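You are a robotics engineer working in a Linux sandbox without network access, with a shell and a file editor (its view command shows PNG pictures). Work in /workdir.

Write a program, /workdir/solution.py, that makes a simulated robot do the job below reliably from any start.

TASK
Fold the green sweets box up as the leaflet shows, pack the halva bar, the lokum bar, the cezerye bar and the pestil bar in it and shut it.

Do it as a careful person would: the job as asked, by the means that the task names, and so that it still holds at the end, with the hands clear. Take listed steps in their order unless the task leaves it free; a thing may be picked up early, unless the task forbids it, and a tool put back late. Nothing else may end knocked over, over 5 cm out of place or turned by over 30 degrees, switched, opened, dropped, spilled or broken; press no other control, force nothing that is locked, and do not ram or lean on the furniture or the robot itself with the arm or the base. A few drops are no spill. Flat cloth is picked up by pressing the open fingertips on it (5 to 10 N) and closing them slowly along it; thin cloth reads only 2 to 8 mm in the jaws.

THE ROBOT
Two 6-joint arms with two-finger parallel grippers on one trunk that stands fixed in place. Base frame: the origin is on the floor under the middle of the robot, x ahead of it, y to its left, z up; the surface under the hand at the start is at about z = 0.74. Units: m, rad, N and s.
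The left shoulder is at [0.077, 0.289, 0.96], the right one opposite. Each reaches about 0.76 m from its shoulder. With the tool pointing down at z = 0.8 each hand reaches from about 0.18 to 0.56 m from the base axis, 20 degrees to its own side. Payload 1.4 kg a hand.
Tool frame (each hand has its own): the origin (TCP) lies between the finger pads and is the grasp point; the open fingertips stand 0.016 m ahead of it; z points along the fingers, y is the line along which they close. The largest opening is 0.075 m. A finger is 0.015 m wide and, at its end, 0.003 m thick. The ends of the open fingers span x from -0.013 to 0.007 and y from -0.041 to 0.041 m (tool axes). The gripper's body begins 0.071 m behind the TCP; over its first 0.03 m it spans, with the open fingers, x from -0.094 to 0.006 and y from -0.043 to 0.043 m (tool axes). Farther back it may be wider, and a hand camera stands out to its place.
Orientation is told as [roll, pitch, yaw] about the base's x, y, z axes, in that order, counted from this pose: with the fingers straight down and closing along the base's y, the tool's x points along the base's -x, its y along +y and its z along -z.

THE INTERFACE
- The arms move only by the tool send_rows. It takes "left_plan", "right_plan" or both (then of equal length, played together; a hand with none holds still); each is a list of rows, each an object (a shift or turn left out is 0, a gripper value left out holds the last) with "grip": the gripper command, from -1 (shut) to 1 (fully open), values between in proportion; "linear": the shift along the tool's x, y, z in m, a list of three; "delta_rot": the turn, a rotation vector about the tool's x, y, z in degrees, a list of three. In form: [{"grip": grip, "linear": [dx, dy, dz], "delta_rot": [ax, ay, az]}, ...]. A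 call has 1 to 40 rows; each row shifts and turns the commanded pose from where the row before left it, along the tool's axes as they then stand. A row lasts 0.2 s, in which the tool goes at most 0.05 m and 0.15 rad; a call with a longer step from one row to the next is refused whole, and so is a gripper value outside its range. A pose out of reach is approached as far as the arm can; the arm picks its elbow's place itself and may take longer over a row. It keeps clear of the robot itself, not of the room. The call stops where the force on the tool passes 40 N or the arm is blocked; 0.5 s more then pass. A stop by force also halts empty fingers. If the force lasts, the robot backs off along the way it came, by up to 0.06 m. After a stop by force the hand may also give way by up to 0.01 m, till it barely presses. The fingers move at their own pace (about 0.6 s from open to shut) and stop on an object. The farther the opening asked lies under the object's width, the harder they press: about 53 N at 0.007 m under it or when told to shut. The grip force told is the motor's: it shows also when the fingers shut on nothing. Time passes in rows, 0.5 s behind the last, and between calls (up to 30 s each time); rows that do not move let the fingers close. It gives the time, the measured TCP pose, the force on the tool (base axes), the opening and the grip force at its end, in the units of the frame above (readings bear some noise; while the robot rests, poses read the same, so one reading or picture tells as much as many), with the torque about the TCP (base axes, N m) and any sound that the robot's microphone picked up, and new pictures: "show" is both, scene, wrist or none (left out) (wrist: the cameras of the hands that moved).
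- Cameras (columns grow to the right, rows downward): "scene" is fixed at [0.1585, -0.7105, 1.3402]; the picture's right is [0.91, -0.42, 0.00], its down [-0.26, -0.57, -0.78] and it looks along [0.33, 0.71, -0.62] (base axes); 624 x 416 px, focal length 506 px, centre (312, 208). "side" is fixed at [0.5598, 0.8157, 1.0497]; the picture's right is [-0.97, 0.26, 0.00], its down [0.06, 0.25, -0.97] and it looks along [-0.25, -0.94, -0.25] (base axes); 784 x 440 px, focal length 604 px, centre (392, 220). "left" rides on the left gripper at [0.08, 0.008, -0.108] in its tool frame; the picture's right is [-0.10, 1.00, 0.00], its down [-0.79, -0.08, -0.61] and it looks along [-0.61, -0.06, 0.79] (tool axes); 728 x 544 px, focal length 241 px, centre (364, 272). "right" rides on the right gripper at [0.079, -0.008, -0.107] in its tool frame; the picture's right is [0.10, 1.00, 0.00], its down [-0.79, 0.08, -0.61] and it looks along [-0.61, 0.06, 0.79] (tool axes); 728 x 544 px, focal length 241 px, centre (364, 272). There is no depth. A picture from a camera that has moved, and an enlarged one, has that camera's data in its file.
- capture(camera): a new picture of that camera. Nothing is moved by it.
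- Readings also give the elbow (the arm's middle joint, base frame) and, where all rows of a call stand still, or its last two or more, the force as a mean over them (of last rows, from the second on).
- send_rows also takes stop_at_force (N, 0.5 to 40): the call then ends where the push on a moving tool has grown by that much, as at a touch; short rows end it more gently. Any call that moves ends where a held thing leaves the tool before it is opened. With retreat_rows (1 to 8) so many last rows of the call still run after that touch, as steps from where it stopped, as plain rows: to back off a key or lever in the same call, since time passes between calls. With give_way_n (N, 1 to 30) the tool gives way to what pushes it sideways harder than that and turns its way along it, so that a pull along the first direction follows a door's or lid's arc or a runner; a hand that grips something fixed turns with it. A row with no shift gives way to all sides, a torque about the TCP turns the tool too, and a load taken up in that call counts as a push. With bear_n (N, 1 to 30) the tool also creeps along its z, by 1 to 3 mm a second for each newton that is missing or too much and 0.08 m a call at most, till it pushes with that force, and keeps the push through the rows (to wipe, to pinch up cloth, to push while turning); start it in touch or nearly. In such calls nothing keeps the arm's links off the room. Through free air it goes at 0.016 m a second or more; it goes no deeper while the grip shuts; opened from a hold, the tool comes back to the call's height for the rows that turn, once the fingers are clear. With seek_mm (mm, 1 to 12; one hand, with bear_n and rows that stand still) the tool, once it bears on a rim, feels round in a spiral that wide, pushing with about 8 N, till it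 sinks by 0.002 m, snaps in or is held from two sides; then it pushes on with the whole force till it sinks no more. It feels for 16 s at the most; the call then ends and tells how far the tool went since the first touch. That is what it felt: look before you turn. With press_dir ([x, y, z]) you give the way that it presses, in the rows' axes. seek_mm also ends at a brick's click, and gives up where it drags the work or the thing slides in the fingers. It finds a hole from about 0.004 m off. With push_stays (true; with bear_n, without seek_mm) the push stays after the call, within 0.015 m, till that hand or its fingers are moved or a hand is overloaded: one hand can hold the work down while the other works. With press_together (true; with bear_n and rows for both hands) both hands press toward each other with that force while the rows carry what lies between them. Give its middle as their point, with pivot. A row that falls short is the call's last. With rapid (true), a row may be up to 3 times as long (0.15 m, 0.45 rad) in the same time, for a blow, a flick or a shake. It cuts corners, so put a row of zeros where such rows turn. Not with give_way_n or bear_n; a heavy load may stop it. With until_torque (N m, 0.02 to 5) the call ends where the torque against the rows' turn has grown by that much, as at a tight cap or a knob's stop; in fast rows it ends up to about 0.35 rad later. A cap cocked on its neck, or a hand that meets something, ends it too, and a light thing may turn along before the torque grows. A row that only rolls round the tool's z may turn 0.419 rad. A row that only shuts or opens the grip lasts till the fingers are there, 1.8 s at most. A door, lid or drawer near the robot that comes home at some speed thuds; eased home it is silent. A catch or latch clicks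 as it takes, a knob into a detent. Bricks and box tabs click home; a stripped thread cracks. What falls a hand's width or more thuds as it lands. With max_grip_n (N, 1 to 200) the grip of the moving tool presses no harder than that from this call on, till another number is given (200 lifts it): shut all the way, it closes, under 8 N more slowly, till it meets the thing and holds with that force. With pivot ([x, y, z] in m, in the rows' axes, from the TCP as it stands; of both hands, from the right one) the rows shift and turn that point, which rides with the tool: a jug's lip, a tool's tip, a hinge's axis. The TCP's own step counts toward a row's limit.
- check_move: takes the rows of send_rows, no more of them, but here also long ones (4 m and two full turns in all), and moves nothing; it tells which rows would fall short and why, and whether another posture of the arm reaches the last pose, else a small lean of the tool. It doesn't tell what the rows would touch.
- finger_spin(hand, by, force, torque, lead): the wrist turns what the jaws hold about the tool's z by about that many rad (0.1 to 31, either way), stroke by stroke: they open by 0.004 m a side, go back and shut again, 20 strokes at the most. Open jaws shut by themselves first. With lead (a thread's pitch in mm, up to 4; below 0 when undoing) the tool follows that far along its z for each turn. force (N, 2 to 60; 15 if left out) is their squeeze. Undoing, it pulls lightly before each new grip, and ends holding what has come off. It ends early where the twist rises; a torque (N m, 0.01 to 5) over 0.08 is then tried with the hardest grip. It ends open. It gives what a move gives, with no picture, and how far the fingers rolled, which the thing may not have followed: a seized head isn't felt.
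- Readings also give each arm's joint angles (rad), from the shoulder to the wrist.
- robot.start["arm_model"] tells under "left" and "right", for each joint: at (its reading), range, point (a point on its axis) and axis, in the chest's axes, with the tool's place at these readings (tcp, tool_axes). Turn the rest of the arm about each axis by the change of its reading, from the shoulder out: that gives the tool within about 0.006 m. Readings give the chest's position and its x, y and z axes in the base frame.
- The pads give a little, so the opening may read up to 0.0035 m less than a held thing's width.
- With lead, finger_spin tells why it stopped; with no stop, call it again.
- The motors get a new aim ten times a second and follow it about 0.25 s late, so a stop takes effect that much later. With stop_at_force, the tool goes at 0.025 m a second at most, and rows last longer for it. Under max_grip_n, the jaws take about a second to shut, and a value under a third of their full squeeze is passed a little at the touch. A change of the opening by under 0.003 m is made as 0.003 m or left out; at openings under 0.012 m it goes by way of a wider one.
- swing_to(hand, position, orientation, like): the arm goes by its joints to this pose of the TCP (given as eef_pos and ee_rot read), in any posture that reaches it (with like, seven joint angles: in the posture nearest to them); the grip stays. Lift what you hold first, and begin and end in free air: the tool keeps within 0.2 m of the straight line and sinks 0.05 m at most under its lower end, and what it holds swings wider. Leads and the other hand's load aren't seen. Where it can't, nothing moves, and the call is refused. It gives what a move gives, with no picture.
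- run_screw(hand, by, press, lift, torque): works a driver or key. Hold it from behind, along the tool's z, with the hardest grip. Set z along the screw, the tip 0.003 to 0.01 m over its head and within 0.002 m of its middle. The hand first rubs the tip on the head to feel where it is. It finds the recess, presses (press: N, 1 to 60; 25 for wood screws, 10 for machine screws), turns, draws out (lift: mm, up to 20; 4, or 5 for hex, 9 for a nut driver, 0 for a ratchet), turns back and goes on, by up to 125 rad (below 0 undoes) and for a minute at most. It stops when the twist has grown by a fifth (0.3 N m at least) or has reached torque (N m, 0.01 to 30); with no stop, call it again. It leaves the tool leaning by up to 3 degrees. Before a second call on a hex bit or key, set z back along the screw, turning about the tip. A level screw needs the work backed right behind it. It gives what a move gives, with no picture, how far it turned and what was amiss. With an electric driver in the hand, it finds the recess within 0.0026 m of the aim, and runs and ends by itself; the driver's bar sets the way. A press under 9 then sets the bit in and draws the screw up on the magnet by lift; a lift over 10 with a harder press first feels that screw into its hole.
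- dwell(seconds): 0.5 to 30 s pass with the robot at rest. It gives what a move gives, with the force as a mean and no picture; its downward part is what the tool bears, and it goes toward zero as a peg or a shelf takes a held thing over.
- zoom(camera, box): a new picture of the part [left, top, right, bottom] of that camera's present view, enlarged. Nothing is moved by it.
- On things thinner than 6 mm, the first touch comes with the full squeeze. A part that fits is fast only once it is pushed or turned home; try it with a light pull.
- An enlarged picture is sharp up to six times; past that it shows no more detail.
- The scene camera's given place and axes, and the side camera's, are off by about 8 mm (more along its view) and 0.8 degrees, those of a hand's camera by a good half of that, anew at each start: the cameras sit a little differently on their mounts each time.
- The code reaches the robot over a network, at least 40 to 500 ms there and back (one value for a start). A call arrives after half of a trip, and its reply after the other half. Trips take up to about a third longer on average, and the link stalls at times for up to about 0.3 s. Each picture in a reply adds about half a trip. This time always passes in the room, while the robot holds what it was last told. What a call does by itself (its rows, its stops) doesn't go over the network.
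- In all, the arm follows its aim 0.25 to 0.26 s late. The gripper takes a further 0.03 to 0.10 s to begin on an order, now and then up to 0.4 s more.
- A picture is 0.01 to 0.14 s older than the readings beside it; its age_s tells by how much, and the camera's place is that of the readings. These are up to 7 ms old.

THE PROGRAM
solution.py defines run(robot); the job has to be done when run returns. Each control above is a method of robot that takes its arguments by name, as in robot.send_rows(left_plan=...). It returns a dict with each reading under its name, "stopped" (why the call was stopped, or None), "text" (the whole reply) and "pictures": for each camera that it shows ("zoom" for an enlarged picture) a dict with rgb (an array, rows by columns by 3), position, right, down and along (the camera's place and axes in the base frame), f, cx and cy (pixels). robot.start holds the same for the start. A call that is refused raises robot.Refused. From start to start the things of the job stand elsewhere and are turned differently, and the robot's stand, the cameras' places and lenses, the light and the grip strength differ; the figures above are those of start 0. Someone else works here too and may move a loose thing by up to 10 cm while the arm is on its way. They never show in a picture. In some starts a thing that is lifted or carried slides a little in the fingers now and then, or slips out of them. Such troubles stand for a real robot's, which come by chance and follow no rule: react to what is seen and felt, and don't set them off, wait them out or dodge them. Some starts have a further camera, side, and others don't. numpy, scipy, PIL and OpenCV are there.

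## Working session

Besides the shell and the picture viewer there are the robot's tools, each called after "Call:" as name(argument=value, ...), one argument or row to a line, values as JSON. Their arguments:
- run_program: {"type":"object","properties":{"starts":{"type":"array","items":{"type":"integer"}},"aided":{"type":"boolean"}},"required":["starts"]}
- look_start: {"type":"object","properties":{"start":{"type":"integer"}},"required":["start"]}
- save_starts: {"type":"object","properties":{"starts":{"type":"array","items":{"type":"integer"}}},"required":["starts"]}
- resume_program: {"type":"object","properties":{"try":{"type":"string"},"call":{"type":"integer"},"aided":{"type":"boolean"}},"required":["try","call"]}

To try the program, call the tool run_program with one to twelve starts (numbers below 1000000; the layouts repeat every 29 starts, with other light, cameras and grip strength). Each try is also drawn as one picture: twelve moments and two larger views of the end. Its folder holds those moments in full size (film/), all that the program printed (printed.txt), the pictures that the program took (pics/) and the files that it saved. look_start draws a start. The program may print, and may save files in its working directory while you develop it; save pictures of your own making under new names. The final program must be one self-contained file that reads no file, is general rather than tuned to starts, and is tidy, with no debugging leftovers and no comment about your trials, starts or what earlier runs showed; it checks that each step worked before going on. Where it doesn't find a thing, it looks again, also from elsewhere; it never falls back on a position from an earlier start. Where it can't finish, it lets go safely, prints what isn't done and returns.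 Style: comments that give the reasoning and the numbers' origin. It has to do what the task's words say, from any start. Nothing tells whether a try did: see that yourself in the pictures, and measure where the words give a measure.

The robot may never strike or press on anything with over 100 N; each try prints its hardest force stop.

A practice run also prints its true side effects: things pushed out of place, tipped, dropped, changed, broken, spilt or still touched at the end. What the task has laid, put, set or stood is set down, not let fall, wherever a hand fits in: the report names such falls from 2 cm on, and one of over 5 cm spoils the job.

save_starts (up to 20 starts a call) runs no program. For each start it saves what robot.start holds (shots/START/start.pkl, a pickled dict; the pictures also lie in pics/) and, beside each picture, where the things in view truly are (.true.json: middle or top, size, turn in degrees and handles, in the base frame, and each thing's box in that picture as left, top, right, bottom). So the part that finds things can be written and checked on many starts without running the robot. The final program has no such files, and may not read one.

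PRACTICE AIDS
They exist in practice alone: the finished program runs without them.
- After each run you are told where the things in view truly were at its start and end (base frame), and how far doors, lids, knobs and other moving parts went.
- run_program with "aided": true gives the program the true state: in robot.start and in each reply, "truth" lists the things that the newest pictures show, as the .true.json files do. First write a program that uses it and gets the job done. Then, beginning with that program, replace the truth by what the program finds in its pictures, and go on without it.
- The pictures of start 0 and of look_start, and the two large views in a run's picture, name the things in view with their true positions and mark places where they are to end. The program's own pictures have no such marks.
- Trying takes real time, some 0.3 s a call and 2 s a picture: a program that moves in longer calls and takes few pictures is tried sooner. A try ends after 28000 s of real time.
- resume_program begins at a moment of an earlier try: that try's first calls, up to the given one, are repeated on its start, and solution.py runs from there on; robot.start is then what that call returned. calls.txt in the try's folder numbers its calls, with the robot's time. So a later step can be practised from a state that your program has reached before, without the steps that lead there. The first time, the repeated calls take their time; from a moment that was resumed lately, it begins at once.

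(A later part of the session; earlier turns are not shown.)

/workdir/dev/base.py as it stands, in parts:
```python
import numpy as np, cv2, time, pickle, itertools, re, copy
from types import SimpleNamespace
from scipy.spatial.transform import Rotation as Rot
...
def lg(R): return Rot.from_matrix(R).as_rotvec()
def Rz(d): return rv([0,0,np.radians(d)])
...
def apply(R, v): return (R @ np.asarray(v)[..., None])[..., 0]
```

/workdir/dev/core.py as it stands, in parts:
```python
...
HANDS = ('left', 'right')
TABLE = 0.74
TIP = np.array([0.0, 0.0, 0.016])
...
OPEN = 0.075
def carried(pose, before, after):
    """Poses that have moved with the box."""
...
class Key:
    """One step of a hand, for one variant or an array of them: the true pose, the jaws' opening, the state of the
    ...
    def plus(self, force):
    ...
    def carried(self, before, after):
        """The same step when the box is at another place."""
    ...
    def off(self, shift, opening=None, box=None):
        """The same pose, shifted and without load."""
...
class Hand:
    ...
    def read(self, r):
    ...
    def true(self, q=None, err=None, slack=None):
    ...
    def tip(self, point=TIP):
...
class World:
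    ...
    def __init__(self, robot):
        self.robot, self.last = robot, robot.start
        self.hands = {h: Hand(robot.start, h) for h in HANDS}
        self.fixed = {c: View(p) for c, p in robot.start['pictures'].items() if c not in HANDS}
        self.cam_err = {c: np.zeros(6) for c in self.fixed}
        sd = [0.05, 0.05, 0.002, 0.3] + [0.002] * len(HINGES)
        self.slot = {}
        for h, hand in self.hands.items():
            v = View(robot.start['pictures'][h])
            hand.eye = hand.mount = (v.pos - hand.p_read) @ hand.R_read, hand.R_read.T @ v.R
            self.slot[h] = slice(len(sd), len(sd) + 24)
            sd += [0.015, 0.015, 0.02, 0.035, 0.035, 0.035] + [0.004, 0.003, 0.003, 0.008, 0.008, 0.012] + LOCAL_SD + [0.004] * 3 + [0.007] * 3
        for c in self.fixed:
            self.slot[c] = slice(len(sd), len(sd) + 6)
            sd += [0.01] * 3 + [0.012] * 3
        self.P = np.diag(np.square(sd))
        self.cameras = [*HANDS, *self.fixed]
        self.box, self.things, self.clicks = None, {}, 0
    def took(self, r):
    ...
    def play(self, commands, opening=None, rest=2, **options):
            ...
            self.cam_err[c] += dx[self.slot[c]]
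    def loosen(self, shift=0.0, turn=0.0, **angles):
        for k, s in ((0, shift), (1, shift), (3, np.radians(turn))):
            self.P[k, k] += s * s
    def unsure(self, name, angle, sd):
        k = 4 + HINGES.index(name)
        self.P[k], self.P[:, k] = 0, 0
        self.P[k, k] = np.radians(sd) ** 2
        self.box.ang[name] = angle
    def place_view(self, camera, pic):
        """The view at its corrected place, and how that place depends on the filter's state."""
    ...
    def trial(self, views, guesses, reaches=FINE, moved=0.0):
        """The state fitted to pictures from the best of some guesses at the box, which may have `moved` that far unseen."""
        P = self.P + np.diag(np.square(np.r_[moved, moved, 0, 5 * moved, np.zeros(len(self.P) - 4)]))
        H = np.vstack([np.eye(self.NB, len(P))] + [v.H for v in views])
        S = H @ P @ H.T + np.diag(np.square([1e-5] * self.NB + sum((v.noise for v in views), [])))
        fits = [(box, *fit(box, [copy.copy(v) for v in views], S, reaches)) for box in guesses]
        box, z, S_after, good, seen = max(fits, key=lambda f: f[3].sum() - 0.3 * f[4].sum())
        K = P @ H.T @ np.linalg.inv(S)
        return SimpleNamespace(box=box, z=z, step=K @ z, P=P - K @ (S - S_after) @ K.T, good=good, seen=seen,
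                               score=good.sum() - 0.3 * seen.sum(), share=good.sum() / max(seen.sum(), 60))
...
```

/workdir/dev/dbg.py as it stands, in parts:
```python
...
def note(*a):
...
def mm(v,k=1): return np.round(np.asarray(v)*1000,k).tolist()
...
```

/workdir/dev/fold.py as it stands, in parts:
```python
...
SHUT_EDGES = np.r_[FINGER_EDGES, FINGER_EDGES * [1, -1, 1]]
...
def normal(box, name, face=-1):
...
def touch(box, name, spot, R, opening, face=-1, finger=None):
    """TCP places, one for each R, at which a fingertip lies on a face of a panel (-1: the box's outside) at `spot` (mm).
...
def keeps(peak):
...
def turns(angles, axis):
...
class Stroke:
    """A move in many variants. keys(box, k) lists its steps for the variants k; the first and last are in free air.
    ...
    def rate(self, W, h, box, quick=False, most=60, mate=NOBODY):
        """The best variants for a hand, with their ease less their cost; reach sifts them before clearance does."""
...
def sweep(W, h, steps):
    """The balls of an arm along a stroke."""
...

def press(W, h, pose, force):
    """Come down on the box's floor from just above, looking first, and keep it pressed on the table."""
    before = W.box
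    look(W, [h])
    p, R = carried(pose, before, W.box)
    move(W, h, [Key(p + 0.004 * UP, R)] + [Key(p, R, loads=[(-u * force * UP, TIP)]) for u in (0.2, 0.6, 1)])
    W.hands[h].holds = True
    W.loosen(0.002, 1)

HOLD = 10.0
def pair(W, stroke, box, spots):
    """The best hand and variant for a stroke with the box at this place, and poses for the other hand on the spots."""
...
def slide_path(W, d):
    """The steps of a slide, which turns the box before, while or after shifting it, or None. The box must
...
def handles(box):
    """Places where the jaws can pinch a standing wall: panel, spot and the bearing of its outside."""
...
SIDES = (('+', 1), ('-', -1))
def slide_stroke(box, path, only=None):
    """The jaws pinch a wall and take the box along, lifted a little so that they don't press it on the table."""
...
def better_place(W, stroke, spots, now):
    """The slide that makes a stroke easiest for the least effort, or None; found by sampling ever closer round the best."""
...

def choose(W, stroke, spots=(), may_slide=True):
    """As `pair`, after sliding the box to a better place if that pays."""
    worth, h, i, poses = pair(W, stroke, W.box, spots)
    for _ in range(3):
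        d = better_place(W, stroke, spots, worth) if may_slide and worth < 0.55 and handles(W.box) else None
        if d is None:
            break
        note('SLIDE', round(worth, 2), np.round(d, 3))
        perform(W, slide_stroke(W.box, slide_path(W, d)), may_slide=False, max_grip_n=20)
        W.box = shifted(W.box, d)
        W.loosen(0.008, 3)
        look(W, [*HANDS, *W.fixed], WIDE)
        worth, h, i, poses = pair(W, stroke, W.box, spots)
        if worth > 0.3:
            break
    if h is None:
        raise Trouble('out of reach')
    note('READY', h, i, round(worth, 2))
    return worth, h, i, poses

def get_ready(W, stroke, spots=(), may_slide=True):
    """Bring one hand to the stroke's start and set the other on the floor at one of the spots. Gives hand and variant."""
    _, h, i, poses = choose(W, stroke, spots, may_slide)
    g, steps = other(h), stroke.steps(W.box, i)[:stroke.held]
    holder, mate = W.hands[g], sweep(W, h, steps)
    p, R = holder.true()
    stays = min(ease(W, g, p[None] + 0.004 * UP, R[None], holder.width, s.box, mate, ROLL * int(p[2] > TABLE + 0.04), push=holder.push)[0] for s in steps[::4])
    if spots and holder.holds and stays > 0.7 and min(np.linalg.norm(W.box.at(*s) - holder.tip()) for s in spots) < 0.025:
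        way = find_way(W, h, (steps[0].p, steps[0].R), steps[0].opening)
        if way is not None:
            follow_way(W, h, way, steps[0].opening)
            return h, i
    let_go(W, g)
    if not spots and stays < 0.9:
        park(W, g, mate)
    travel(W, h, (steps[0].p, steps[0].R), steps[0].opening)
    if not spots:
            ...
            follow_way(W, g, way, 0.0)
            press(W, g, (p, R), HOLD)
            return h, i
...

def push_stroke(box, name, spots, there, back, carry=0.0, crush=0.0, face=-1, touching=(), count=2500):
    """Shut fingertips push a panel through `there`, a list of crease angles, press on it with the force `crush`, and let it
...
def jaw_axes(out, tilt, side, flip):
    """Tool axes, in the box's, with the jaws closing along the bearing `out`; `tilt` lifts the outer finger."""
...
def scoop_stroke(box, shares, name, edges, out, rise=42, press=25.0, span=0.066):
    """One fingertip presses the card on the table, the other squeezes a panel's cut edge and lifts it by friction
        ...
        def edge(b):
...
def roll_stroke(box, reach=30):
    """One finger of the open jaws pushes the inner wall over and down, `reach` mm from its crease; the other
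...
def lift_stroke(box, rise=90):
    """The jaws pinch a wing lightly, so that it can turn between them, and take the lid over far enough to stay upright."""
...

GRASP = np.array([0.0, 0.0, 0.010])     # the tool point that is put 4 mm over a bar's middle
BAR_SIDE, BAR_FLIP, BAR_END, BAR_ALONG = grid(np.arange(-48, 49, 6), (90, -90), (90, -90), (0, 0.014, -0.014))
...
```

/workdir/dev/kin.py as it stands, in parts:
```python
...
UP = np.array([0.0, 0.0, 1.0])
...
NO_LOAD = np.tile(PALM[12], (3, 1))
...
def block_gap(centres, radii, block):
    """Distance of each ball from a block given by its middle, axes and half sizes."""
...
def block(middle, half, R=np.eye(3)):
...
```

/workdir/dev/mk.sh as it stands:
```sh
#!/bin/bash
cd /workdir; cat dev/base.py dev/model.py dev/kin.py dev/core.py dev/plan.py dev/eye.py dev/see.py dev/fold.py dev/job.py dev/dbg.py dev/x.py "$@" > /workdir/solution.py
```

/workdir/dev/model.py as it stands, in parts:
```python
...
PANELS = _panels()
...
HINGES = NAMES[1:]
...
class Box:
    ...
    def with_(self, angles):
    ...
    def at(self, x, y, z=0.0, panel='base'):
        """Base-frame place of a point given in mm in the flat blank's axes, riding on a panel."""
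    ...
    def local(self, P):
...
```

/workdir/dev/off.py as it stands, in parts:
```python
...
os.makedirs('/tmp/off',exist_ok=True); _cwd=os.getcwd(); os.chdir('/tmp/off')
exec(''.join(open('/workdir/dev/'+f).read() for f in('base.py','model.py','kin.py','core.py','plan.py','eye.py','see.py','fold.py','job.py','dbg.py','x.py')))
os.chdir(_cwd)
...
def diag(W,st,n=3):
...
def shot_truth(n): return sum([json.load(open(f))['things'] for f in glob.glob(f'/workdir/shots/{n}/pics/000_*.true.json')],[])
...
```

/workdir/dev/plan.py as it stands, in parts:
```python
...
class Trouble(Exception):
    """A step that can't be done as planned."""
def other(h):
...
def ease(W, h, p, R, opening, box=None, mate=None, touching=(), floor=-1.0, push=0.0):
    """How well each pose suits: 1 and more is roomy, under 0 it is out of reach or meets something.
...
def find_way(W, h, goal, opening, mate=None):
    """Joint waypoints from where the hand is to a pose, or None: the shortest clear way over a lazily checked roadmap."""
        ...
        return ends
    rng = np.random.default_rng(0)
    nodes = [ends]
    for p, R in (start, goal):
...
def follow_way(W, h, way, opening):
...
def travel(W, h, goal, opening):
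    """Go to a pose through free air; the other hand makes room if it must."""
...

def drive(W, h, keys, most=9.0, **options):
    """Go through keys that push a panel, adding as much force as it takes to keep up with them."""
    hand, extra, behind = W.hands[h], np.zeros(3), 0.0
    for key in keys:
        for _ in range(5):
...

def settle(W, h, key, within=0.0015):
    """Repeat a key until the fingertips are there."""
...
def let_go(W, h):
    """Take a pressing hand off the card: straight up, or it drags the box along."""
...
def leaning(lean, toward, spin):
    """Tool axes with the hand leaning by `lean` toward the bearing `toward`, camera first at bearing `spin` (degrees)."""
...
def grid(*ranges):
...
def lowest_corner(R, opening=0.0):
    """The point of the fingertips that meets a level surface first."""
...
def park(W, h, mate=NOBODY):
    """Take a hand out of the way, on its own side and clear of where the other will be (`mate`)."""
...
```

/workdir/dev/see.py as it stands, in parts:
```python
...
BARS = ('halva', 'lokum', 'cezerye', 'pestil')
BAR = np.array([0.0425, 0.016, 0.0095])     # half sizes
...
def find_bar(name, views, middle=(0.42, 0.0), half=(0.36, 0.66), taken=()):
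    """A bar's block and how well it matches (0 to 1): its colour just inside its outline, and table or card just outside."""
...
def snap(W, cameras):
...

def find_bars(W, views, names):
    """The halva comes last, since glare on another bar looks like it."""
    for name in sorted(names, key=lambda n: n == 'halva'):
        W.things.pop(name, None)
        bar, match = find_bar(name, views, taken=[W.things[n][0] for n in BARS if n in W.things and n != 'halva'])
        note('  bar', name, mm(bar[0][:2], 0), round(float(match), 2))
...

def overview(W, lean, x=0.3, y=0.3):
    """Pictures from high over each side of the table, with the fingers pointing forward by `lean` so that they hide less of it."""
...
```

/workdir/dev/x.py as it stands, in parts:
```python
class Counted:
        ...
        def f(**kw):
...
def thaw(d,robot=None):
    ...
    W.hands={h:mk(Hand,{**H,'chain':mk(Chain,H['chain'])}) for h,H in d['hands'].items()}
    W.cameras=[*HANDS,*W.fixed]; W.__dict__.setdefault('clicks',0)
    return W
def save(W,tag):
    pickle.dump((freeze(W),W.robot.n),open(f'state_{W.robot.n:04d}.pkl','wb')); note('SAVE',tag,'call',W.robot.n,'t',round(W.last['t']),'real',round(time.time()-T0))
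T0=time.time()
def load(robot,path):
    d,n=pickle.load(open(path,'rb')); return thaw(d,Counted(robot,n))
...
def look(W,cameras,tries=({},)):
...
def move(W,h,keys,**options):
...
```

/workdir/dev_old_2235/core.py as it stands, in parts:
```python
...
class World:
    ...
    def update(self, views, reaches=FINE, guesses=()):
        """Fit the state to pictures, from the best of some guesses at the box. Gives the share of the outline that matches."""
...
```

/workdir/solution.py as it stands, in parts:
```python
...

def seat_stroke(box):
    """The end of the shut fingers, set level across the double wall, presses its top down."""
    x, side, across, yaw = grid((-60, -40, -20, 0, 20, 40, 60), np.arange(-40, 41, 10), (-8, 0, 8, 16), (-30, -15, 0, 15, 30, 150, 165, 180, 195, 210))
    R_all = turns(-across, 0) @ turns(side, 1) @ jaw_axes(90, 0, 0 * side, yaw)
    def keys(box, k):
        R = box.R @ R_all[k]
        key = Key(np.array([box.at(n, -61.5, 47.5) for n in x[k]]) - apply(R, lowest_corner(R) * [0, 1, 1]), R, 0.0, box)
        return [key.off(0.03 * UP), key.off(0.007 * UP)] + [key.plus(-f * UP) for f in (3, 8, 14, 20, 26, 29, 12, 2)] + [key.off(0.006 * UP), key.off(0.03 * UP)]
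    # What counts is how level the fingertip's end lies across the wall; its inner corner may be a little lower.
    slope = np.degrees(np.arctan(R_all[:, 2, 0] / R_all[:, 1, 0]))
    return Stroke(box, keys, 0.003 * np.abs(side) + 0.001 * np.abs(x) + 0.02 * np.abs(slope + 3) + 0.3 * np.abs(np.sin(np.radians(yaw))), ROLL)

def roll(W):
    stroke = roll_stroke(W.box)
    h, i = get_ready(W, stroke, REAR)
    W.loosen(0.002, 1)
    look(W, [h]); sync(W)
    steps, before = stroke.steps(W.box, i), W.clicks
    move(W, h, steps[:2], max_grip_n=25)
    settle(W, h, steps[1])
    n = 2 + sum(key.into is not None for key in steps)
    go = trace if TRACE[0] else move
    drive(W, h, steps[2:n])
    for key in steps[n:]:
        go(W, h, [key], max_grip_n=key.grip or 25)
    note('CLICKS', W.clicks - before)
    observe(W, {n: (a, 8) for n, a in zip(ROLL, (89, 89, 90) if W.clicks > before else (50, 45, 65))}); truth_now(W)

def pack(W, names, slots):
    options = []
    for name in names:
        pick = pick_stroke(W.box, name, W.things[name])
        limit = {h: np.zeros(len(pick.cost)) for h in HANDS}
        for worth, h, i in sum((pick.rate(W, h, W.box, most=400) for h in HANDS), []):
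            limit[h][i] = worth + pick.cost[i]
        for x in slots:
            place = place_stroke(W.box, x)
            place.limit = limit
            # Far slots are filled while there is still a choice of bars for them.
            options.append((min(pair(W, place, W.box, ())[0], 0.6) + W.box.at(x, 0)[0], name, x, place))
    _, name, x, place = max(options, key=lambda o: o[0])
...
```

```bash
cd /workdir; cp -r dev dev_old_2237; python3 - <<'E'
import re
def sub(f,a,b,n=1):
    s=open(f).read(); assert s.count(a)>=1,(f,a); open(f,'w').write(s.replace(a,b) if n==0 else s.replace(a,b,n))
sub('dev/base.py','from types import SimpleNamespace','from collections import Counter\nfrom functools import partial\nfrom types import SimpleNamespace')
sub('dev/base.py','R0=np','RNG = np.random.default_rng(0)\nR0=np')
for f in('dev/plan.py','dev/fold.py','dev/see.py'):
    s=open(f).read(); s=s.replace('    rng = np.random.default_rng(0)\n','').replace('rng.','RNG.'); open(f,'w').write(s)
sub('dev/core.py','''    def loosen(self, shift=0.0, turn=0.0, **angles):
        for k, s in ((0, shift), (1, shift), (3, np.radians(turn))):
            self.P[k, k] += s * s
    def unsure(self, name, angle, sd):
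        k = 4 + HINGES.index(name)
        self.P[k], self.P[:, k] = 0, 0
        self.P[k, k] = np.radians(sd) ** 2
        self.box.ang[name] = angle
''','''    def loosen(self, shift, turn, creases=0.0):
        """The box may have shifted (m) and turned, and its creases may have moved (degrees), by about this much."""
        self.P[:self.NB, :self.NB] += np.diag(np.square(np.r_[shift, shift, 0, np.radians(turn), np.radians(creases) * np.ones(len(HINGES))]))
''')
sub('dev/core.py',"self.box, self.things, self.clicks = None, {}, 0","""self.box, self.table = None, None
        self.things = {}              # blocks round the leaflet and the bars that lie outside the box
        self.packed = {}              # the place across the box (mm) of each bar in it
        self.clicks, self.slipped = 0, False
        self.tries = Counter()        # how often each step has been tried
        self.whim = 0.0               # how much chance counts in the choice of a stroke""")
sub('dev/core.py',"box, z, S_after, good, seen = max(fits, key=lambda f: f[3].sum() - 0.3 * f[4].sum())",
"box, z, S_after, good, seen = max(fits, key=lambda f: f[3].sum() - 0.3 * f[4].sum() + 4 * (f is fits[0]))")
s=open('dev/fold.py').read()
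a=s.index('def press(W'); b=s.index('HOLD = 10.0')
s=s[:a]+'''def look_again(W, h):
    """A last look from a hand before it touches the box; if that has been moved, the stroke has to be planned anew."""
    before = W.box
    W.loosen(0.002, 1)
    look(W, [h])
    if max(np.linalg.norm(W.box.at(0, y) - before.at(0, y)) for y in (-100, 100)) > 0.025:
        raise Trouble('the box has moved')

def press(W, h, pose):
    """Come down on the box from just above, looking first, and keep it pressed on the table."""
    before = W.box
    look_again(W, h)
    p, R = carried(pose, before, W.box)
    move(W, h, [Key(p + 0.004 * UP, R)] + [Key(p, R, loads=[(-u * HOLD * UP, TIP)]) for u in (0.2, 0.6, 1)])
    W.hands[h].holds = True

'''+s[b:]
s=s.replace("press(W, g, (p, R), HOLD)","press(W, g, (p, R))")
a=s.index('def choose(W'); b=s.index('def get_ready')
s=s[:a]+'''def slide(W, d):
    reached = perform(W, slide_stroke(W.box, slide_path(W, d)), may_slide=False, max_grip_n=20)
    W.box = reached.box.with_(W.box.ang)
    W.loosen(0.008, 3)
    observe(W)

def choose(W, stroke, spots=(), may_slide=True):
    """As `pair`, after sliding the box to a better place if that pays."""
    # Where a stroke has failed, another variant of it gets its chance.
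    stroke.cost = stroke.cost + RNG.uniform(0, W.whim, len(stroke.cost))
    worth, h, i, poses = pair(W, stroke, W.box, spots)
    for _ in range(3):
        d = better_place(W, stroke, spots, worth) if may_slide and worth < 0.55 and handles(W.box) else None
        if d is None:
            break
        note('SLIDE', round(worth, 2), np.round(d, 3))
        slide(W, d)
        worth, h, i, poses = pair(W, stroke, W.box, spots)
        if worth > 0.3:
            break
    if h is None:
        raise Trouble('out of reach')
    note('READY', h, i, round(worth, 2))
    return worth, h, i, poses

'''+s[b:]
a=s.index('GRASP = np')
s=s[:a]+'''def seat_stroke(box):
    """The end of the shut fingers, set level across the double wall, presses its top down."""
    x, side, across, yaw = grid((-60, -40, -20, 0, 20, 40, 60), np.arange(-40, 41, 10), (-8, 0, 8, 16), (-30, -15, 0, 15, 30, 150, 165, 180, 195, 210))
    R_all = turns(-across, 0) @ turns(side, 1) @ jaw_axes(90, 0, 0 * side, yaw)
    def keys(box, k):
        R = box.R @ R_all[k]
        key = Key(np.array([box.at(n, -61.5, 47.5) for n in x[k]]) - apply(R, lowest_corner(R) * [0, 1, 1]), R, 0.0, box)
        return [key.off(0.03 * UP), key.off(0.007 * UP)] + [key.plus(-f * UP) for f in (3, 8, 14, 20, 26, 29, 12, 2)] + [key.off(0.006 * UP), key.off(0.03 * UP)]
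    # What counts is how level the fingertip's end lies across the wall; its inner corner may be a little lower.
    slope = np.degrees(np.arctan(R_all[:, 2, 0] / R_all[:, 1, 0]))
    return Stroke(box, keys, 0.003 * np.abs(side) + 0.001 * np.abs(x) + 0.02 * np.abs(slope + 3) + 0.3 * np.abs(np.sin(np.radians(yaw))), ROLL)

def lid_over(box, total):
    """The back wall's and the lid's creases when the lid is pushed over: the wall goes on until it meets the ears."""
    lid = max(box.ang['lid'], total - 90.5)
    return {'back': total - lid, 'lid': lid}

# The flap's tip passes the front wall's top when the lid is 163 degrees over; at 168 a finger on the flap's middle has to leave.
TUCKING = (155, 159, 162, 165, 168)
def tuck_stroke(box, bent):
    """Shut fingertips push the flap in until it is `bent` that far, and keep it so while the lid comes down."""
    x, lean, toward, spin = grid((0, 30, -30), (30, 40, 50), np.arange(-130, -49, 20), np.arange(0, 360, 15))
    R_all, loose = leaning(lean, toward, spin), min(box.ang['flap'], bent)
    def keys(box, k):
        def key(total, flap):
            R, b, p = box.R @ R_all[k], box.with_({'back': 90.5, 'lid': total - 90.5, 'flap': flap}), np.zeros((len(k), 3))
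            for n in np.unique(x[k]):
                p[x[k] == n] = touch(b, 'flap', (n, 254), R[x[k] == n], 0.0)[0]
            # The crease takes about 0.08 N there for each degree.
            return Key(p, R, 0.0, b, [(-0.08 * (flap - loose + 6) * normal(b, 'flap'), TIP)])
        on = [key(TUCKING[0], flap) for flap in np.linspace(loose, bent, 4)] + [key(total, bent) for total in TUCKING[1:]]
        away = normal(on[0].box, 'flap')
        return ([on[0].off(d * away) for d in (0.025, 0.005)] + on[1:]
                + [on[-1].off(z * UP - y * box.R[:, 1]) for y, z in ((0.008, 0.002), (0.025, 0.008), (0.055, 0.03))])
    return Stroke(box, keys, 0.002 * np.abs(toward + 90) + 0.002 * np.abs(x) + 0.004 * np.abs(lean - 45), ('flap', 'lid') + ROLL)

GRASP = np.array([0.0, 0.0, 0.010])     # the tool point that is put 4 mm over a bar's middle
# The hand leans along the bar, and takes it at or beside its middle. For a far bar the jaws may also come askew
# or tilted: they set it straight as they shut.
BAR_SIDE, BAR_FLIP, BAR_END, BAR_ALONG, BAR_ASKEW, BAR_TILT = grid(np.arange(-48, 49, 8), (90, -90), (90, -90), (0, 0.014, -0.014), (0, 18, -18, 35, -35), (0, 14, -14))
BAR_COST = 0.002 * np.abs(BAR_SIDE) + 5 * np.abs(BAR_ALONG) + 0.008 * np.abs(BAR_ASKEW) + 0.02 * np.abs(BAR_TILT)
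BAR_AXES = jaw_axes(90, 0, BAR_SIDE, BAR_FLIP)
def bar_key(middle, R, k, lift, opening, box, ask=None):
    middle, R = middle + R[..., 0] * BAR_ALONG[k, None], R @ BAR_AXES[k]
    return Key(middle + (0.004 + lift) * UP - R @ GRASP, R, opening, box, ask=ask)

def pick_stroke(box, name, bar, opening):
    def keys(box, k):
        def key(lift, opening, ask=None):
            return bar_key(bar[0], bar[1] @ turns(BAR_ASKEW[k], 2) @ turns(BAR_TILT[k], 0), k, lift, opening, box, ask)
        return [key(z, opening) for z in (0.06, 0.025, 0)] + [key(z, 2 * BAR[1], 0.0) for z in (0, 0.02, 0.055)]
    return Stroke(box, keys, BAR_COST + 2 * (opening < 0.05) * (BAR_ASKEW != 0), (name,))

def put_stroke(box, spot, turn=0.0):
    """Set a bar down with its middle at `spot` (mm, the box's axes), along the box's y or turned from that."""
    def keys(box, k):
        def key(lift, opening, ask=None):
            return bar_key(box.at(*spot), box.R @ turns(BAR_END[k] + turn, 2), k, lift, opening, box, ask)
        return [key(z, 2 * BAR[1], 0.0) for z in (0.07, 0.05, 0.024, 0.004, 0)] + [key(z, 0.039) for z in (0, 0.022, 0.07)]
    return Stroke(box, keys, BAR_COST, ('side+', 'side-'))
ROLL = ('front', 'top', 'inner')
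'''
open('dev/fold.py','w').write(s)
E
cat > dev/job.py <<'E'

# ---------------------------------------------------------------- doing a stroke
def observe(W, *tries):
    """Look with all cameras after a stroke. `tries` are the crease angles that it may have left, the likeliest first."""
    W.loosen(0.004, 1.5, [7 if any(n in t for t in tries) else 2 * (abs(W.box.ang[n]) > 5) for n in HINGES])
    views = look(W, W.cameras, tries or ({},))
    note('  now', mm(W.box.pos[:2], 0), round(W.box.yaw), ' '.join(f'{k} {v:.0f}' for k, v in W.box.ang.items() if abs(v) > 2))
    return views

def approach(W, stroke, spots=(), may_slide=True, **options):
    """Bring the hands to a stroke, look once more and go up to the card. Gives the hand, the variant and its steps."""
    h, i = get_ready(W, stroke, spots, may_slide)
    look_again(W, h)
    steps = stroke.steps(W.box, i)
    move(W, h, steps[:2], **options)
    settle(W, h, steps[1])
    return h, i, steps

def back_off(W, h):
    """Leave whatever the fingers touch: let it go, then up and back along them."""
    hand = W.hands[h]
    here = hand.key()
    if hand.load is NO_LOAD and hand.width > 0.002:
        here.opening = min(hand.width + 0.012, OPEN)
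    else:
        here.opening = hand.opening
    for key in here.off(0), here.off(0.012 * UP), here.off(0.03 * UP - 0.02 * here.R[:, 2]):
        move(W, h, [key])

def perform(W, stroke, spots=(), may_slide=True, **options):
    """Do a stroke, or as much of it as will go. Gives the last step that was reached."""
    h, _, steps = approach(W, stroke, spots, may_slide, **options)
    hand, part = W.hands[h], []
    for key, after in zip(steps[2:-2], steps[3:]):
        part.append(key)
        if key.least or after is steps[-2] or (key.into is None) != (after.into is None):
            if not (move if key.into is None else drive)(W, h, part, **options) or hand.width < key.least:
                note('BAIL', mm(hand.width))
                p, R = hand.true()
                back_off(W, h)
                return min(part, key=lambda k: np.linalg.norm(k.p - p) + 0.1 * np.linalg.norm(k.R - R))
            part = []
    if not move(W, h, steps[-2:], **options):
        back_off(W, h)
    return steps[-1]

# ---------------------------------------------------------------- folding
def floor_spots(xs, ys):
    return [(x, y, 1.5) for y in ys for x in xs]
# Where the other hand may hold the box down.
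MIDDLE = floor_spots((0, 35, -35), (0,)) + floor_spots((0,), (30, -30)) + floor_spots((60, -60), (20, -20))
REAR = floor_spots((0, 35, -35), (40, 55, 20))
LID = floor_spots((0, 30, -30), (150, 170, 130))
WINGS = floor_spots((0, 30, -30), (185, 165))
RIM = [(x, -65, 46.4) for x in (0, 30, -30, 60, -60)]

# For each panel that starts flat on the table: points of its cut edge to lift it by, and the bearing of that edge.
EDGES = {'inner': ([(x, -159.9) for x in (0, 15, -15)], -90), 'flap': ([(x, 271) for x in (0, 30, -30, 55, -55)], 90)}
# For each panel that is folded by pushing: where to push, how far, where to hold, and the forces that carry and crush it.
BENDS = {'flap': ([(x, 262) for x in (0, 30, -30, 55, -55)], 130, LID, 4, 0)}
for t, s in SIDES:
    EDGES['side' + t] = [(s * 141.5, y) for y in (0, 25, -25, 45, -45)], 90 - 90 * s
    EDGES['wing' + t] = [(s * 129.1, y) for y in (185, 170, 200)], 90 - 90 * s
    BENDS['side' + t] = [(s * 131, y) for y in (0, 35, -35)], 143, MIDDLE, 4, 24
    BENDS['wing' + t] = [(s * 120, y) for y in (185, 170, 200)], 160, WINGS, 4, 0
    BENDS['fear' + t] = [(s * 113, -110)], 143, MIDDLE, 0, 0
    BENDS['bear' + t] = [(s * 113, 105)], 143, MIDDLE, 0, 0

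def lies_flat(box, name):
    """Whether a panel's edge is too low for a fingertip to get under it."""
    return name in EDGES and box.local(box.at(*EDGES[name][0][0], 0, name))[2] < 7.5

def scoop(W, name):
    # The front's cut edge is two creases away from the finger that presses, and these share the bend.
    shares, rise = ({'top': 0.55, 'inner': 0.45}, 55) if name == 'inner' else ({name: 1}, 42)
    perform(W, scoop_stroke(W.box, shares, name, *EDGES[name], rise), max_grip_n=16)
    observe(W, *[{n: W.box.ang[n] + share * kept for n, share in shares.items()} for kept in (14, 0, 26)])

def bend_stroke(box, name):
    spots, peak, _, carry, crush = BENDS[name]
    there = [*np.linspace(box.ang[name], peak, int((peak - box.ang[name]) / 8) + 2), peak, peak]
    back = np.linspace(peak, keeps(peak) - 3, 4)[1:]
    return push_stroke(box, name, spots, *([{name: a} for a in part] for part in (there, back)), carry, crush)

def bend(W, name):
    """Fold a panel far past the right angle, so that it is near that when it has sprung back."""
    before, kept = W.box.ang[name], keeps(BENDS[name][1])
    perform(W, bend_stroke(W.box, name), BENDS[name][2])
    # The ears of a side that is crushed flat are bent back a little by the floor.
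    ears = {n: W.box.ang[n] - 6 * (before < 50) for n in HINGES if PANELS[n]['parent'] == name}
    observe(W, *[{name: a, **ears} for a in np.arange(kept - 3, min(before, kept - 3) - 12, -13)])

def straighten(W, name):
    """A crease keeps some degrees of the way it was last moved, so a side that was pushed outward is pinched upright once more."""
    perform(W, slide_stroke(W.box, np.zeros((1, 3)), name), max_grip_n=10)
    observe(W, {name: W.box.ang[name] + 4})

def raise_front(W):
    start = np.array([W.box.ang[n] for n in ROLL])
    def state(a):
        give = np.interp(a - start[0], (0, 12, 40, 92), (0, 11, 25, 36))
        return dict(zip(ROLL, (a, start[1] + 0.55 * give, start[2] + 0.45 * give)))
    there = [state(a) for a in (*np.linspace(start[0], max(24, start[0]), 7), *np.linspace(max(24, start[0]), 94, 11)[1:], 94)]
    back = [state(80), state(65), state(50), dict(zip(ROLL, (45, start[1] + 5, start[2])))]
    perform(W, push_stroke(W.box, 'inner', [(x, -134) for x in (0, 20, -20)], there, back, 4.0, touching=ROLL), MIDDLE)
    observe(W, *[dict(zip(ROLL, (front, start[1] + top, start[2]))) for front in (42, 28, 14, 0) for top in (18, 3)])

LOCKED = dict(zip(ROLL, (89, 86, 94)))
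SPRUNG = [dict(zip(ROLL, a)) for a in ((51, 48, 55), (51, 50, 35), (46, 38, 15), (42, 33, 4), (55, 65, 65), (70, 70, 75))]
def roll(W):
    h, _, steps = approach(W, roll_stroke(W.box), REAR, max_grip_n=25)
    n, before = 2 + sum(key.into is not None for key in steps), W.clicks
    if drive(W, h, steps[2:n]):
        for key in steps[n:]:
            move(W, h, [key], max_grip_n=key.grip or 25)
    else:
        back_off(W, h)
    note('CLICKS', W.clicks - before)
    observe(W, *([LOCKED] + SPRUNG if W.clicks > before else SPRUNG + [LOCKED]))

def seat(W):
    perform(W, seat_stroke(W.box))
    observe(W, LOCKED, *SPRUNG)

# ---------------------------------------------------------------- packing
PLACES = (-60, -20, 20, 60)      # across the box: four bars of 32 mm leave 8 mm for each finger

def seek(W, name):
    """Find a bar anew, from where the hands are or from above."""
    for place in None, (28, 0.3, 0.3), (0, 0.3, 0.3), (0, 0.27, 0.15):
        if place:
            overview(W, *place)
        find_bars(W, observe(W), [name])
        if name in W.things:
            return
    raise Trouble(f'the {name} bar was not found')

def pick_limits(W, pick):
    """For each hand, the ease of all variants of a pick."""
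    limit = {h: np.zeros(len(pick.cost)) for h in HANDS}
    for worth, h, i in sum((pick.rate(W, h, W.box, most=400) for h in HANDS), []):
        limit[h][i] = worth + pick.cost[i]
    return limit

def nearer_puts(W, name):
    """Strokes that lay a bar on a free part of the table, pointing at a shoulder, where it is easy to take again."""
    bar = W.things[name][0]
    foot = W.hands[HANDS[int(bar[1] < 0)]].chain.foot
    others = [b for n, b in W.things.items() if n != name] + [block(W.box.at(0, 100), (0.13, 0.172, 0.05), W.box.R)]
    far, bearing = grid((0.36, 0.42, 0.48), np.arange(-40, 41, 8))
    spots = np.c_[foot[:2] + far[:, None] * turns(bearing, 2)[:, :2, 0], 0 * far + bar[2]]
    free = np.min([block_gap(spots, 0, b) for b in others], 0) > 0.07
    free &= [cv2.pointPolygonTest(W.table, p[:2].tolist(), False) > 0 for p in spots]
    order = [k for k in np.argsort(np.linalg.norm(spots - bar, axis=1) + far) if free[k]]
    return [put_stroke(W.box, W.box.local(spots[k]), bearing[k] - W.box.yaw - 90) for k in order[:6]]

def pack(W, name):
    if name not in W.things:
        seek(W, name)
    # Wide jaws forgive more; narrow ones fit in where the bar lies close to something.
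    for opening in 0.068, 0.044:
        limit = pick_limits(W, pick_stroke(W.box, name, W.things[name], opening))
        if max(ease.max() for ease in limit.values()) > 0.3:
            break
    def rated(put):
        put.limit = limit
        return min(pair(W, put, W.box, ())[0], 0.6)
    # Far places are filled first, while there is still a choice.
    puts = {x: put_stroke(W.box, (x, 3, 11)) for x in PLACES if x not in W.packed.values()}
    worth = {x: rated(put) for x, put in puts.items()}
    x = max(puts, key=lambda x: worth[x] + W.box.at(x, 0)[0])
    put, hard = puts[x], max((ease - BAR_COST).max() for ease in limit.values()) < 0.4
    if worth[x] < 0.2 and (hard or W.tries[name] > 1):
        x, put = None, max(nearer_puts(W, name), key=rated, default=put)
    _, h, i, _ = choose(W, put, may_slide=x is not None)
    note('PACK', name, x, h, BAR_SIDE[i], BAR_ASKEW[i], BAR_TILT[i], opening)
    let_go(W, other(h))
    park(W, other(h), sweep(W, h, put.steps(W.box, i)))
    carry(W, h, i, name, opening, put)
    if x is None:
        W.things[name] = block(W.hands[h].tip() * [1, 1, 0] + (TABLE + BAR[2]) * UP, BAR)
    check_bar(W, h, name, x)

def carry(W, h, i, name, opening, put):
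    hand, bar = W.hands[h], W.things[name]
    top = pick_stroke(W.box, name, bar, opening).steps(W.box, i)[0]
    travel(W, h, (top.p, top.R), opening)
    # The bar is taken as the hand's own camera sees it, and only if it is still there.
    seen, match = find_bar(name, snap(W, [h]), bar[0][:2], (0.05, 0.05), taken_by(W, name))
    turn = (np.degrees(lg(seen[1] @ bar[1].T)[2]) + 90) % 180 - 90
    note('  near', mm(seen[0] - bar[0], 0), round(turn), round(float(match), 2))
    if match < 0.42 or np.linalg.norm(seen[0] - bar[0]) > 0.025 or abs(turn) > 20:
        del W.things[name]
        raise Trouble(f'the {name} bar has moved')
    pick = pick_stroke(W.box, name, block(seen[0], BAR, Rz(turn) @ bar[1]), opening).steps(W.box, i)
    for key in pick[1:3]:
        move(W, h, [key])
        settle(W, h, key)
    # Sweets keep a dent from about 7 N on.
    W.play({}, {h: 0.0}, rest=8, max_grip_n=6)
    note('  grip', mm(hand.width), W.last[h + '_grip_force'])
    del W.things[name]
    def keep_hold(went=True):
        # A bar reads 32 mm across, or 19 mm if it has come to stand on its edge.
        if not (went and 0.014 < hand.width < 0.037):
            hand.load = NO_LOAD
            back_off(W, h)
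            raise Trouble(f'the {name} bar is not in the jaws')
    keep_hold()
    keep_hold(move(W, h, pick[4:]))
    hand.load = np.c_[GRASP + np.outer(np.array([-0.03, 0, 0.03]) - BAR_ALONG[i], BAR_AXES[i][0]), [0.021] * 3]
    try:
        top = put.steps(W.box, i)[0]
        travel(W, h, (top.p, top.R), hand.width)
        look_again(W, h)
    except Trouble:
        keep_hold(not W.slipped)
        travel(W, h, (pick[-1].p, pick[-1].R), hand.width)
        set_down(W, h, pick[4], pick[3], pick[2:0:-1])
        raise
    note('  grip', mm(hand.width), W.last[h + '_grip_force'])
    steps = put.steps(W.box, i)
    keep_hold(move(W, h, steps[1:3]))
    settle(W, h, steps[2])
    keep_hold()
    set_down(W, h, steps[3], steps[4], steps[5:])

def set_down(W, h, above, down, away):
    move(W, h, [above])
    settle(W, h, above)
    move(W, h, [down.plus(-2 * UP)])
    W.hands[h].load = NO_LOAD
    W.play({}, {h: away[0].opening})
    move(W, h, away[1:])

def check_bar(W, h, name, x):
    """See where a bar has come to lie; it is packed if it is at its place `x` in the box."""
    views = observe(W)
    bar, match = find_bar(name, views, W.hands[h].tip()[:2], (0.06, 0.06), taken_by(W, name))
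    W.things.pop(name, None)
    ends = W.box.local(bar[0] + np.outer((-1, 1), BAR[0] * bar[1][:, 0]))
    note('  laid', np.round(ends[:, :2]).tolist(), round(float(match), 2))
    if x is not None and match > 0.3 and np.all(np.abs(ends[:, :2] - (x, 3)) < (14, 58)):
        W.packed[name] = x
    elif match > 0.42:
        W.things[name] = bar

# ---------------------------------------------------------------- shutting
def lift_lid(W):
    perform(W, lift_stroke(W.box, 72), RIM, may_slide=False, max_grip_n=8)
    observe(W, *[{'back': back, 'lid': lid} for back, lid in ((17, 7), (26, 5), (8, 5), (0, 0))])

def raise_stroke(box):
    total = box.ang['back'] + box.ang['lid']
    there = [lid_over(box, t) for t in np.linspace(total, 135, int((135 - total) / 8) + 2)]
    back = [{'back': b, 'lid': l} for b, l in ((80, 38), (66, 30), (54, 22), (45, 16))]
    return push_stroke(box, 'lid', [(x, 220) for x in (0, 25, -25)], there, back)

def raise_lid(W):
    """Pushed over from behind, the lid stays steep enough for a finger to reach its middle."""
    perform(W, raise_stroke(W.box), RIM, may_slide=False)
    observe(W, *[{'back': back, 'lid': lid} for back, lid in ((47, 20), (47, 8), (35, 12), (24, 8), (14, 7))])

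LAST_DEGREES = (146, 151, *TUCKING, 172, 176, 180)
def shut_stroke(box):
    total = box.ang['back'] + box.ang['lid']
    totals = [*np.linspace(total, 140, int(abs(140 - total) / 8) + 2), *LAST_DEGREES]
    stroke = push_stroke(box, 'lid', [(x, 168) for x in (0, 25, -25)], [lid_over(box, t) for t in totals], [])
    stroke.held -= len(LAST_DEGREES)
    return stroke

SHUT = {'back': 88, 'lid': 91, 'flap': 88}
def shut(W):
    """One hand pushes the lid over and down. The other holds the box at first, and then tucks the flap in."""
    stroke, was = shut_stroke(W.box), dict(W.box.ang)
    h, i, steps = approach(W, stroke, RIM, may_slide=False)
    hand, g, n = W.hands[h], other(h), len(steps) - 2 - len(LAST_DEGREES)
    try:
        if not drive(W, h, steps[2:n + 1]):
            raise Trouble('the lid got away')
        W.box = steps[n].box
        let_go(W, g)
        tuck, mate = tuck_stroke(W.box, 102 + 4 * min(W.tries['shut'] - 1, 2)), sweep(W, h, steps[n:-5])
        for worth, _, k in tuck.rate(W, g, W.box, mate=mate)[:40:8]:
            first = tuck.steps(W.box, k)[0]
            way = find_way(W, g, (first.p, first.R), 0.0)
            if way is not None:
                break
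        else:
            raise Trouble('no way to the flap')
        note('TUCK', round(worth, 2), k)
        follow_way(W, g, way, 0.0)
        W.loosen(0.008, 3)
        observe(W, {'back': 90, 'lid': 54}, {'back': 84, 'lid': 54})
        # The finger lies on the lid, so whatever gap the two seem to have is an error that stays.
        p, R = hand.true()
        gap = ((p + SHUT_EDGES @ R.T - W.box.at(0, 170, -1.5, 'lid')) @ normal(W.box, 'lid')).min()
        note('MISS', mm(gap))
        lid, flap = dict(zip(LAST_DEGREES, stroke.steps(W.box, i)[n:])), tuck.steps(W.box, k)
        for key in lid.values():
            key.p = key.p - np.clip(gap, -0.006, 0.006) * key.into
        drive(W, h, [lid[151], lid[155]])
        for key in flap[:5]:
            move(W, g, [key])
        # A flap that has landed on the wall buckles from about 9 N.
        for total, key in zip(TUCKING[1:], flap[5:]):
            move(W, g, [key])
            drive(W, h, [lid[total]], most=7, keep=True)
        tucked(W)
        move(W, g, flap[-3:])
        drive(W, h, [lid[t] for t in (172, 176, 180)], most=12, keep=True)
        down = hand.key()
        down.opening = 0.0
        move(W, h, [down.off(0).plus(-f * UP) for f in (12, 18, 12, 6, 1)])
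        move(W, h, [down.off(z * UP) for z in (0.004, 0.008, 0.015, 0.03, 0.07)])
    except Trouble:
        # The finger gives way to the lid as it springs back.
        let_go(W, g)
        move(W, h, [key.off(0) for key in steps[n:n - 7:-1]])
        back_off(W, h)
    W.loosen(0.01, 4)
    observe(W, SHUT, *[{'back': b, 'lid': l, 'flap': f} for b, l, f in ((55, 54, was['flap']), (55, 54, 45), (52, 36, was['flap']), (88, 70, was['flap']), (47, 20, was['flap']))])

def tucked(W):
    pass

# ---------------------------------------------------------------- the job
EARS = ('fear+', 'fear-', 'bear+', 'bear-')
def next_step(W):
    """The first thing that is still to be done, in the leaflet's order: its name and how to do it. None at the end."""
    box, angle = W.box, W.box.ang
    def short(name, wanted, step=None):
        """A crease that won't keep its angle after two tries is left at a little less."""
        return angle[name] < wanted - 3 * max(W.tries[step or name] - 1, 0)
    def fold(name):
        return (name + ' edge', partial(scoop, W, name)) if lies_flat(box, name) else (name, partial(bend, W, name))
    def nearest(names):
        return min(names, key=lambda n: box.at(*BENDS[n][0][0], 0, n)[0])
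    if min(angle['front'], angle['top'] + 10, angle['inner']) < 78:
        for group, wanted in (('side+', 'side-'), 68), (EARS, 70):
            names = [n for n in group if short(n, wanted)]
            if names:
                return fold(nearest(names))
        for name in 'side+', 'side-':
            if short(name, 81, name + ' upright'):
                return name + ' upright', partial(straighten, W, name)
        if lies_flat(box, 'inner'):
            return fold('inner')
        return ('front', partial(raise_front, W)) if short('front', 28) else ('roll', partial(roll, W))
    if not W.clicks and W.tries['seat'] < 2:
        return 'seat', partial(seat, W)
    over = angle['back'] + angle['lid']
    if over < 12:
        for name, wanted in ('flap', 55), ('wing+', 85), ('wing-', 85):
            if short(name, wanted):
                return fold(name)
        for name in BARS:
            if name not in W.packed:
                return name, partial(pack, W, name)
        d = way_to_bench(W) if W.tries['bench'] < 6 else None
        return ('bench', partial(slide, W, d)) if d is not None else ('lift', partial(lift_lid, W))
    if over < 50:
        return 'raise', partial(raise_lid, W)
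    return ('shut', partial(shut, W)) if over < 172 else None

def way_to_bench(W):
    return None

def clear_hands(W):
    """Take both hands off the box and back; one that is hemmed in waits for the other."""
    waiting = list(HANDS)
    for h in HANDS:
        let_go(W, h)
    for turn in range(4):
        for h in waiting[:]:
            try:
                if turn > 1:
                    back_off(W, h)
                park(W, h)
                waiting.remove(h)
            except Trouble:
                pass

def work(W):
    step = next_step(W)
    while step:
        name, action = step
        if W.tries[name] == 9:
            raise Trouble(f'the step "{name}" has failed again and again')
        W.whim = 0.05 * W.tries[name]
        W.tries[name] += 1
        begun(W, name)
        try:
            action()
        except Trouble as trouble:
            note('TROUBLE', trouble)
            clear_hands(W)
            W.loosen(0.006, 2, [5 * (abs(W.box.ang[n]) > 5) for n in HINGES])
            observe(W)
        step = next_step(W)
E
python3 - <<'E'
import os
os.chdir('/workdir')
def sub(f,a,b,n=1):
    s=open(f).read(); assert s.count(a)>=1,(f,a); open(f,'w').write(s.replace(a,b) if n==0 else s.replace(a,b,n))
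sub('dev/plan.py','def drive(W, h, keys, most=9.0, **options):','def drive(W, h, keys, most=9.0, keep=False, **options):')
sub('dev/plan.py','''    hand, extra, behind = W.hands[h], np.zeros(3), 0.0
''','''    hand, behind = W.hands[h], 0.0
    extra = hand.push[:3] * keep
''')
sub('dev/see.py','''def find_bars(W, views, names):''','''def taken_by(W, name):
    """The places of the other bars."""
    return [W.things[n][0] for n in BARS if n != name and n in W.things] + [W.box.at(x, 3) for n, x in W.packed.items() if n != name]

def find_bars(W, views, names):''')
sub('dev/see.py','''    for name in sorted(names, key=lambda n: n == 'halva'):
        W.things.pop(name, None)
        bar, match = find_bar(name, views, taken=[W.things[n][0] for n in BARS if n in W.things and n != 'halva'])''','''    for name in names:
        W.things.pop(name, None)
    for name in sorted(names, key=lambda n: n == 'halva'):
        bar, match = find_bar(name, views, taken=taken_by(W, name))''')
sub('dev/x.py','def load(robot','''def begun(W,name):
    if W.robot: save(W,f'{name} #{W.tries[name]}')
def load(robot''')
sub('dev/x.py',"note('SAVE',tag,'call',W.robot.n,'t',round(W.last['t']),'real',round(time.time()-T0))","note('STEP',tag,'call',W.robot.n,'t',round(W.last['t']),'real',round(time.time()-T0),'cpu',round(time.process_time()))")
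sub('dev/x.py',"W.__dict__.setdefault('clicks',0)","W.__dict__.update({**dict(clicks=0,packed={},tries=Counter(),whim=0.0,slipped=False),**W.__dict__})")
E
python3 - <<'E'
exec(open('/workdir/dev/off.py').read())
d,n=pickle.load(open('/workdir/runs/078_start20/state_lifted.pkl','rb')); W=thaw(d); print(W.box.pos,W.box.yaw,{k:round(v) for k,v in W.box.ang.items()})
S=pickle.load(open('/tmp/starts.pkl','rb')); print(type(S),len(S), type(S[0]))
t=shot_truth(7); print({x['name']:(np.round(x['centre'],3).tolist(),x.get('yaw')) for x in t if 'centre' in x})
E
nproc; free -g | head -2
```

```text
[ 0.36323572 -0.0775588   0.74429552] -8.105210731522691 {'front': 90, 'top': 82, 'inner': 97, 'back': 14, 'lid': 10, 'flap': 76, 'side+': 90, 'fear+': 91, 'bear+': 81, 'wing+': 94, 'side-': 89, 'fear-': 89, 'bear-': 75, 'wing-': 91}
<class 'dict'> 29 <class 'dict'>
{'green sweets box': ([0.394, -0.186, 0.741], 9.0), 'halva bar': ([0.297, 0.228, 0.749], 61.0), 'lokum bar': ([0.627, 0.201, 0.749], -118.0), 'cezerye bar': ([0.319, -0.429, 0.749], -13.0), 'pestil bar': ([0.487, -0.405, 0.749], -77.0), 'green sweets box left lid wing': ([0.259, -0.029, 0.741], None), 'green sweets box lid': ([0.367, -0.015, 0.741], None), 'green sweets box lid flap': ([0.354, 0.064, 0.741], None), 'green sweets box left back ear': ([0.263, -0.117, 0.741], None), 'green sweets box back wall': ([0.38, -0.098, 0.741], None), 'green sweets box left front ear': ([0.291, -0.295, 0.741], None), 'green sweets box left side': ([0.276, -0.205, 0.741], None), 'green sweets box front wall': ([0.408, -0.274, 0.741], None), 'green sweets box wall top': ([0.412, -0.299, 0.741], None), 'green sweets box inner wall': ([0.416, -0.324, 0.741], None)}
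2
               total        used        free      shared  buff/cache   available
Mem:               3           0           3           0           0           3
```

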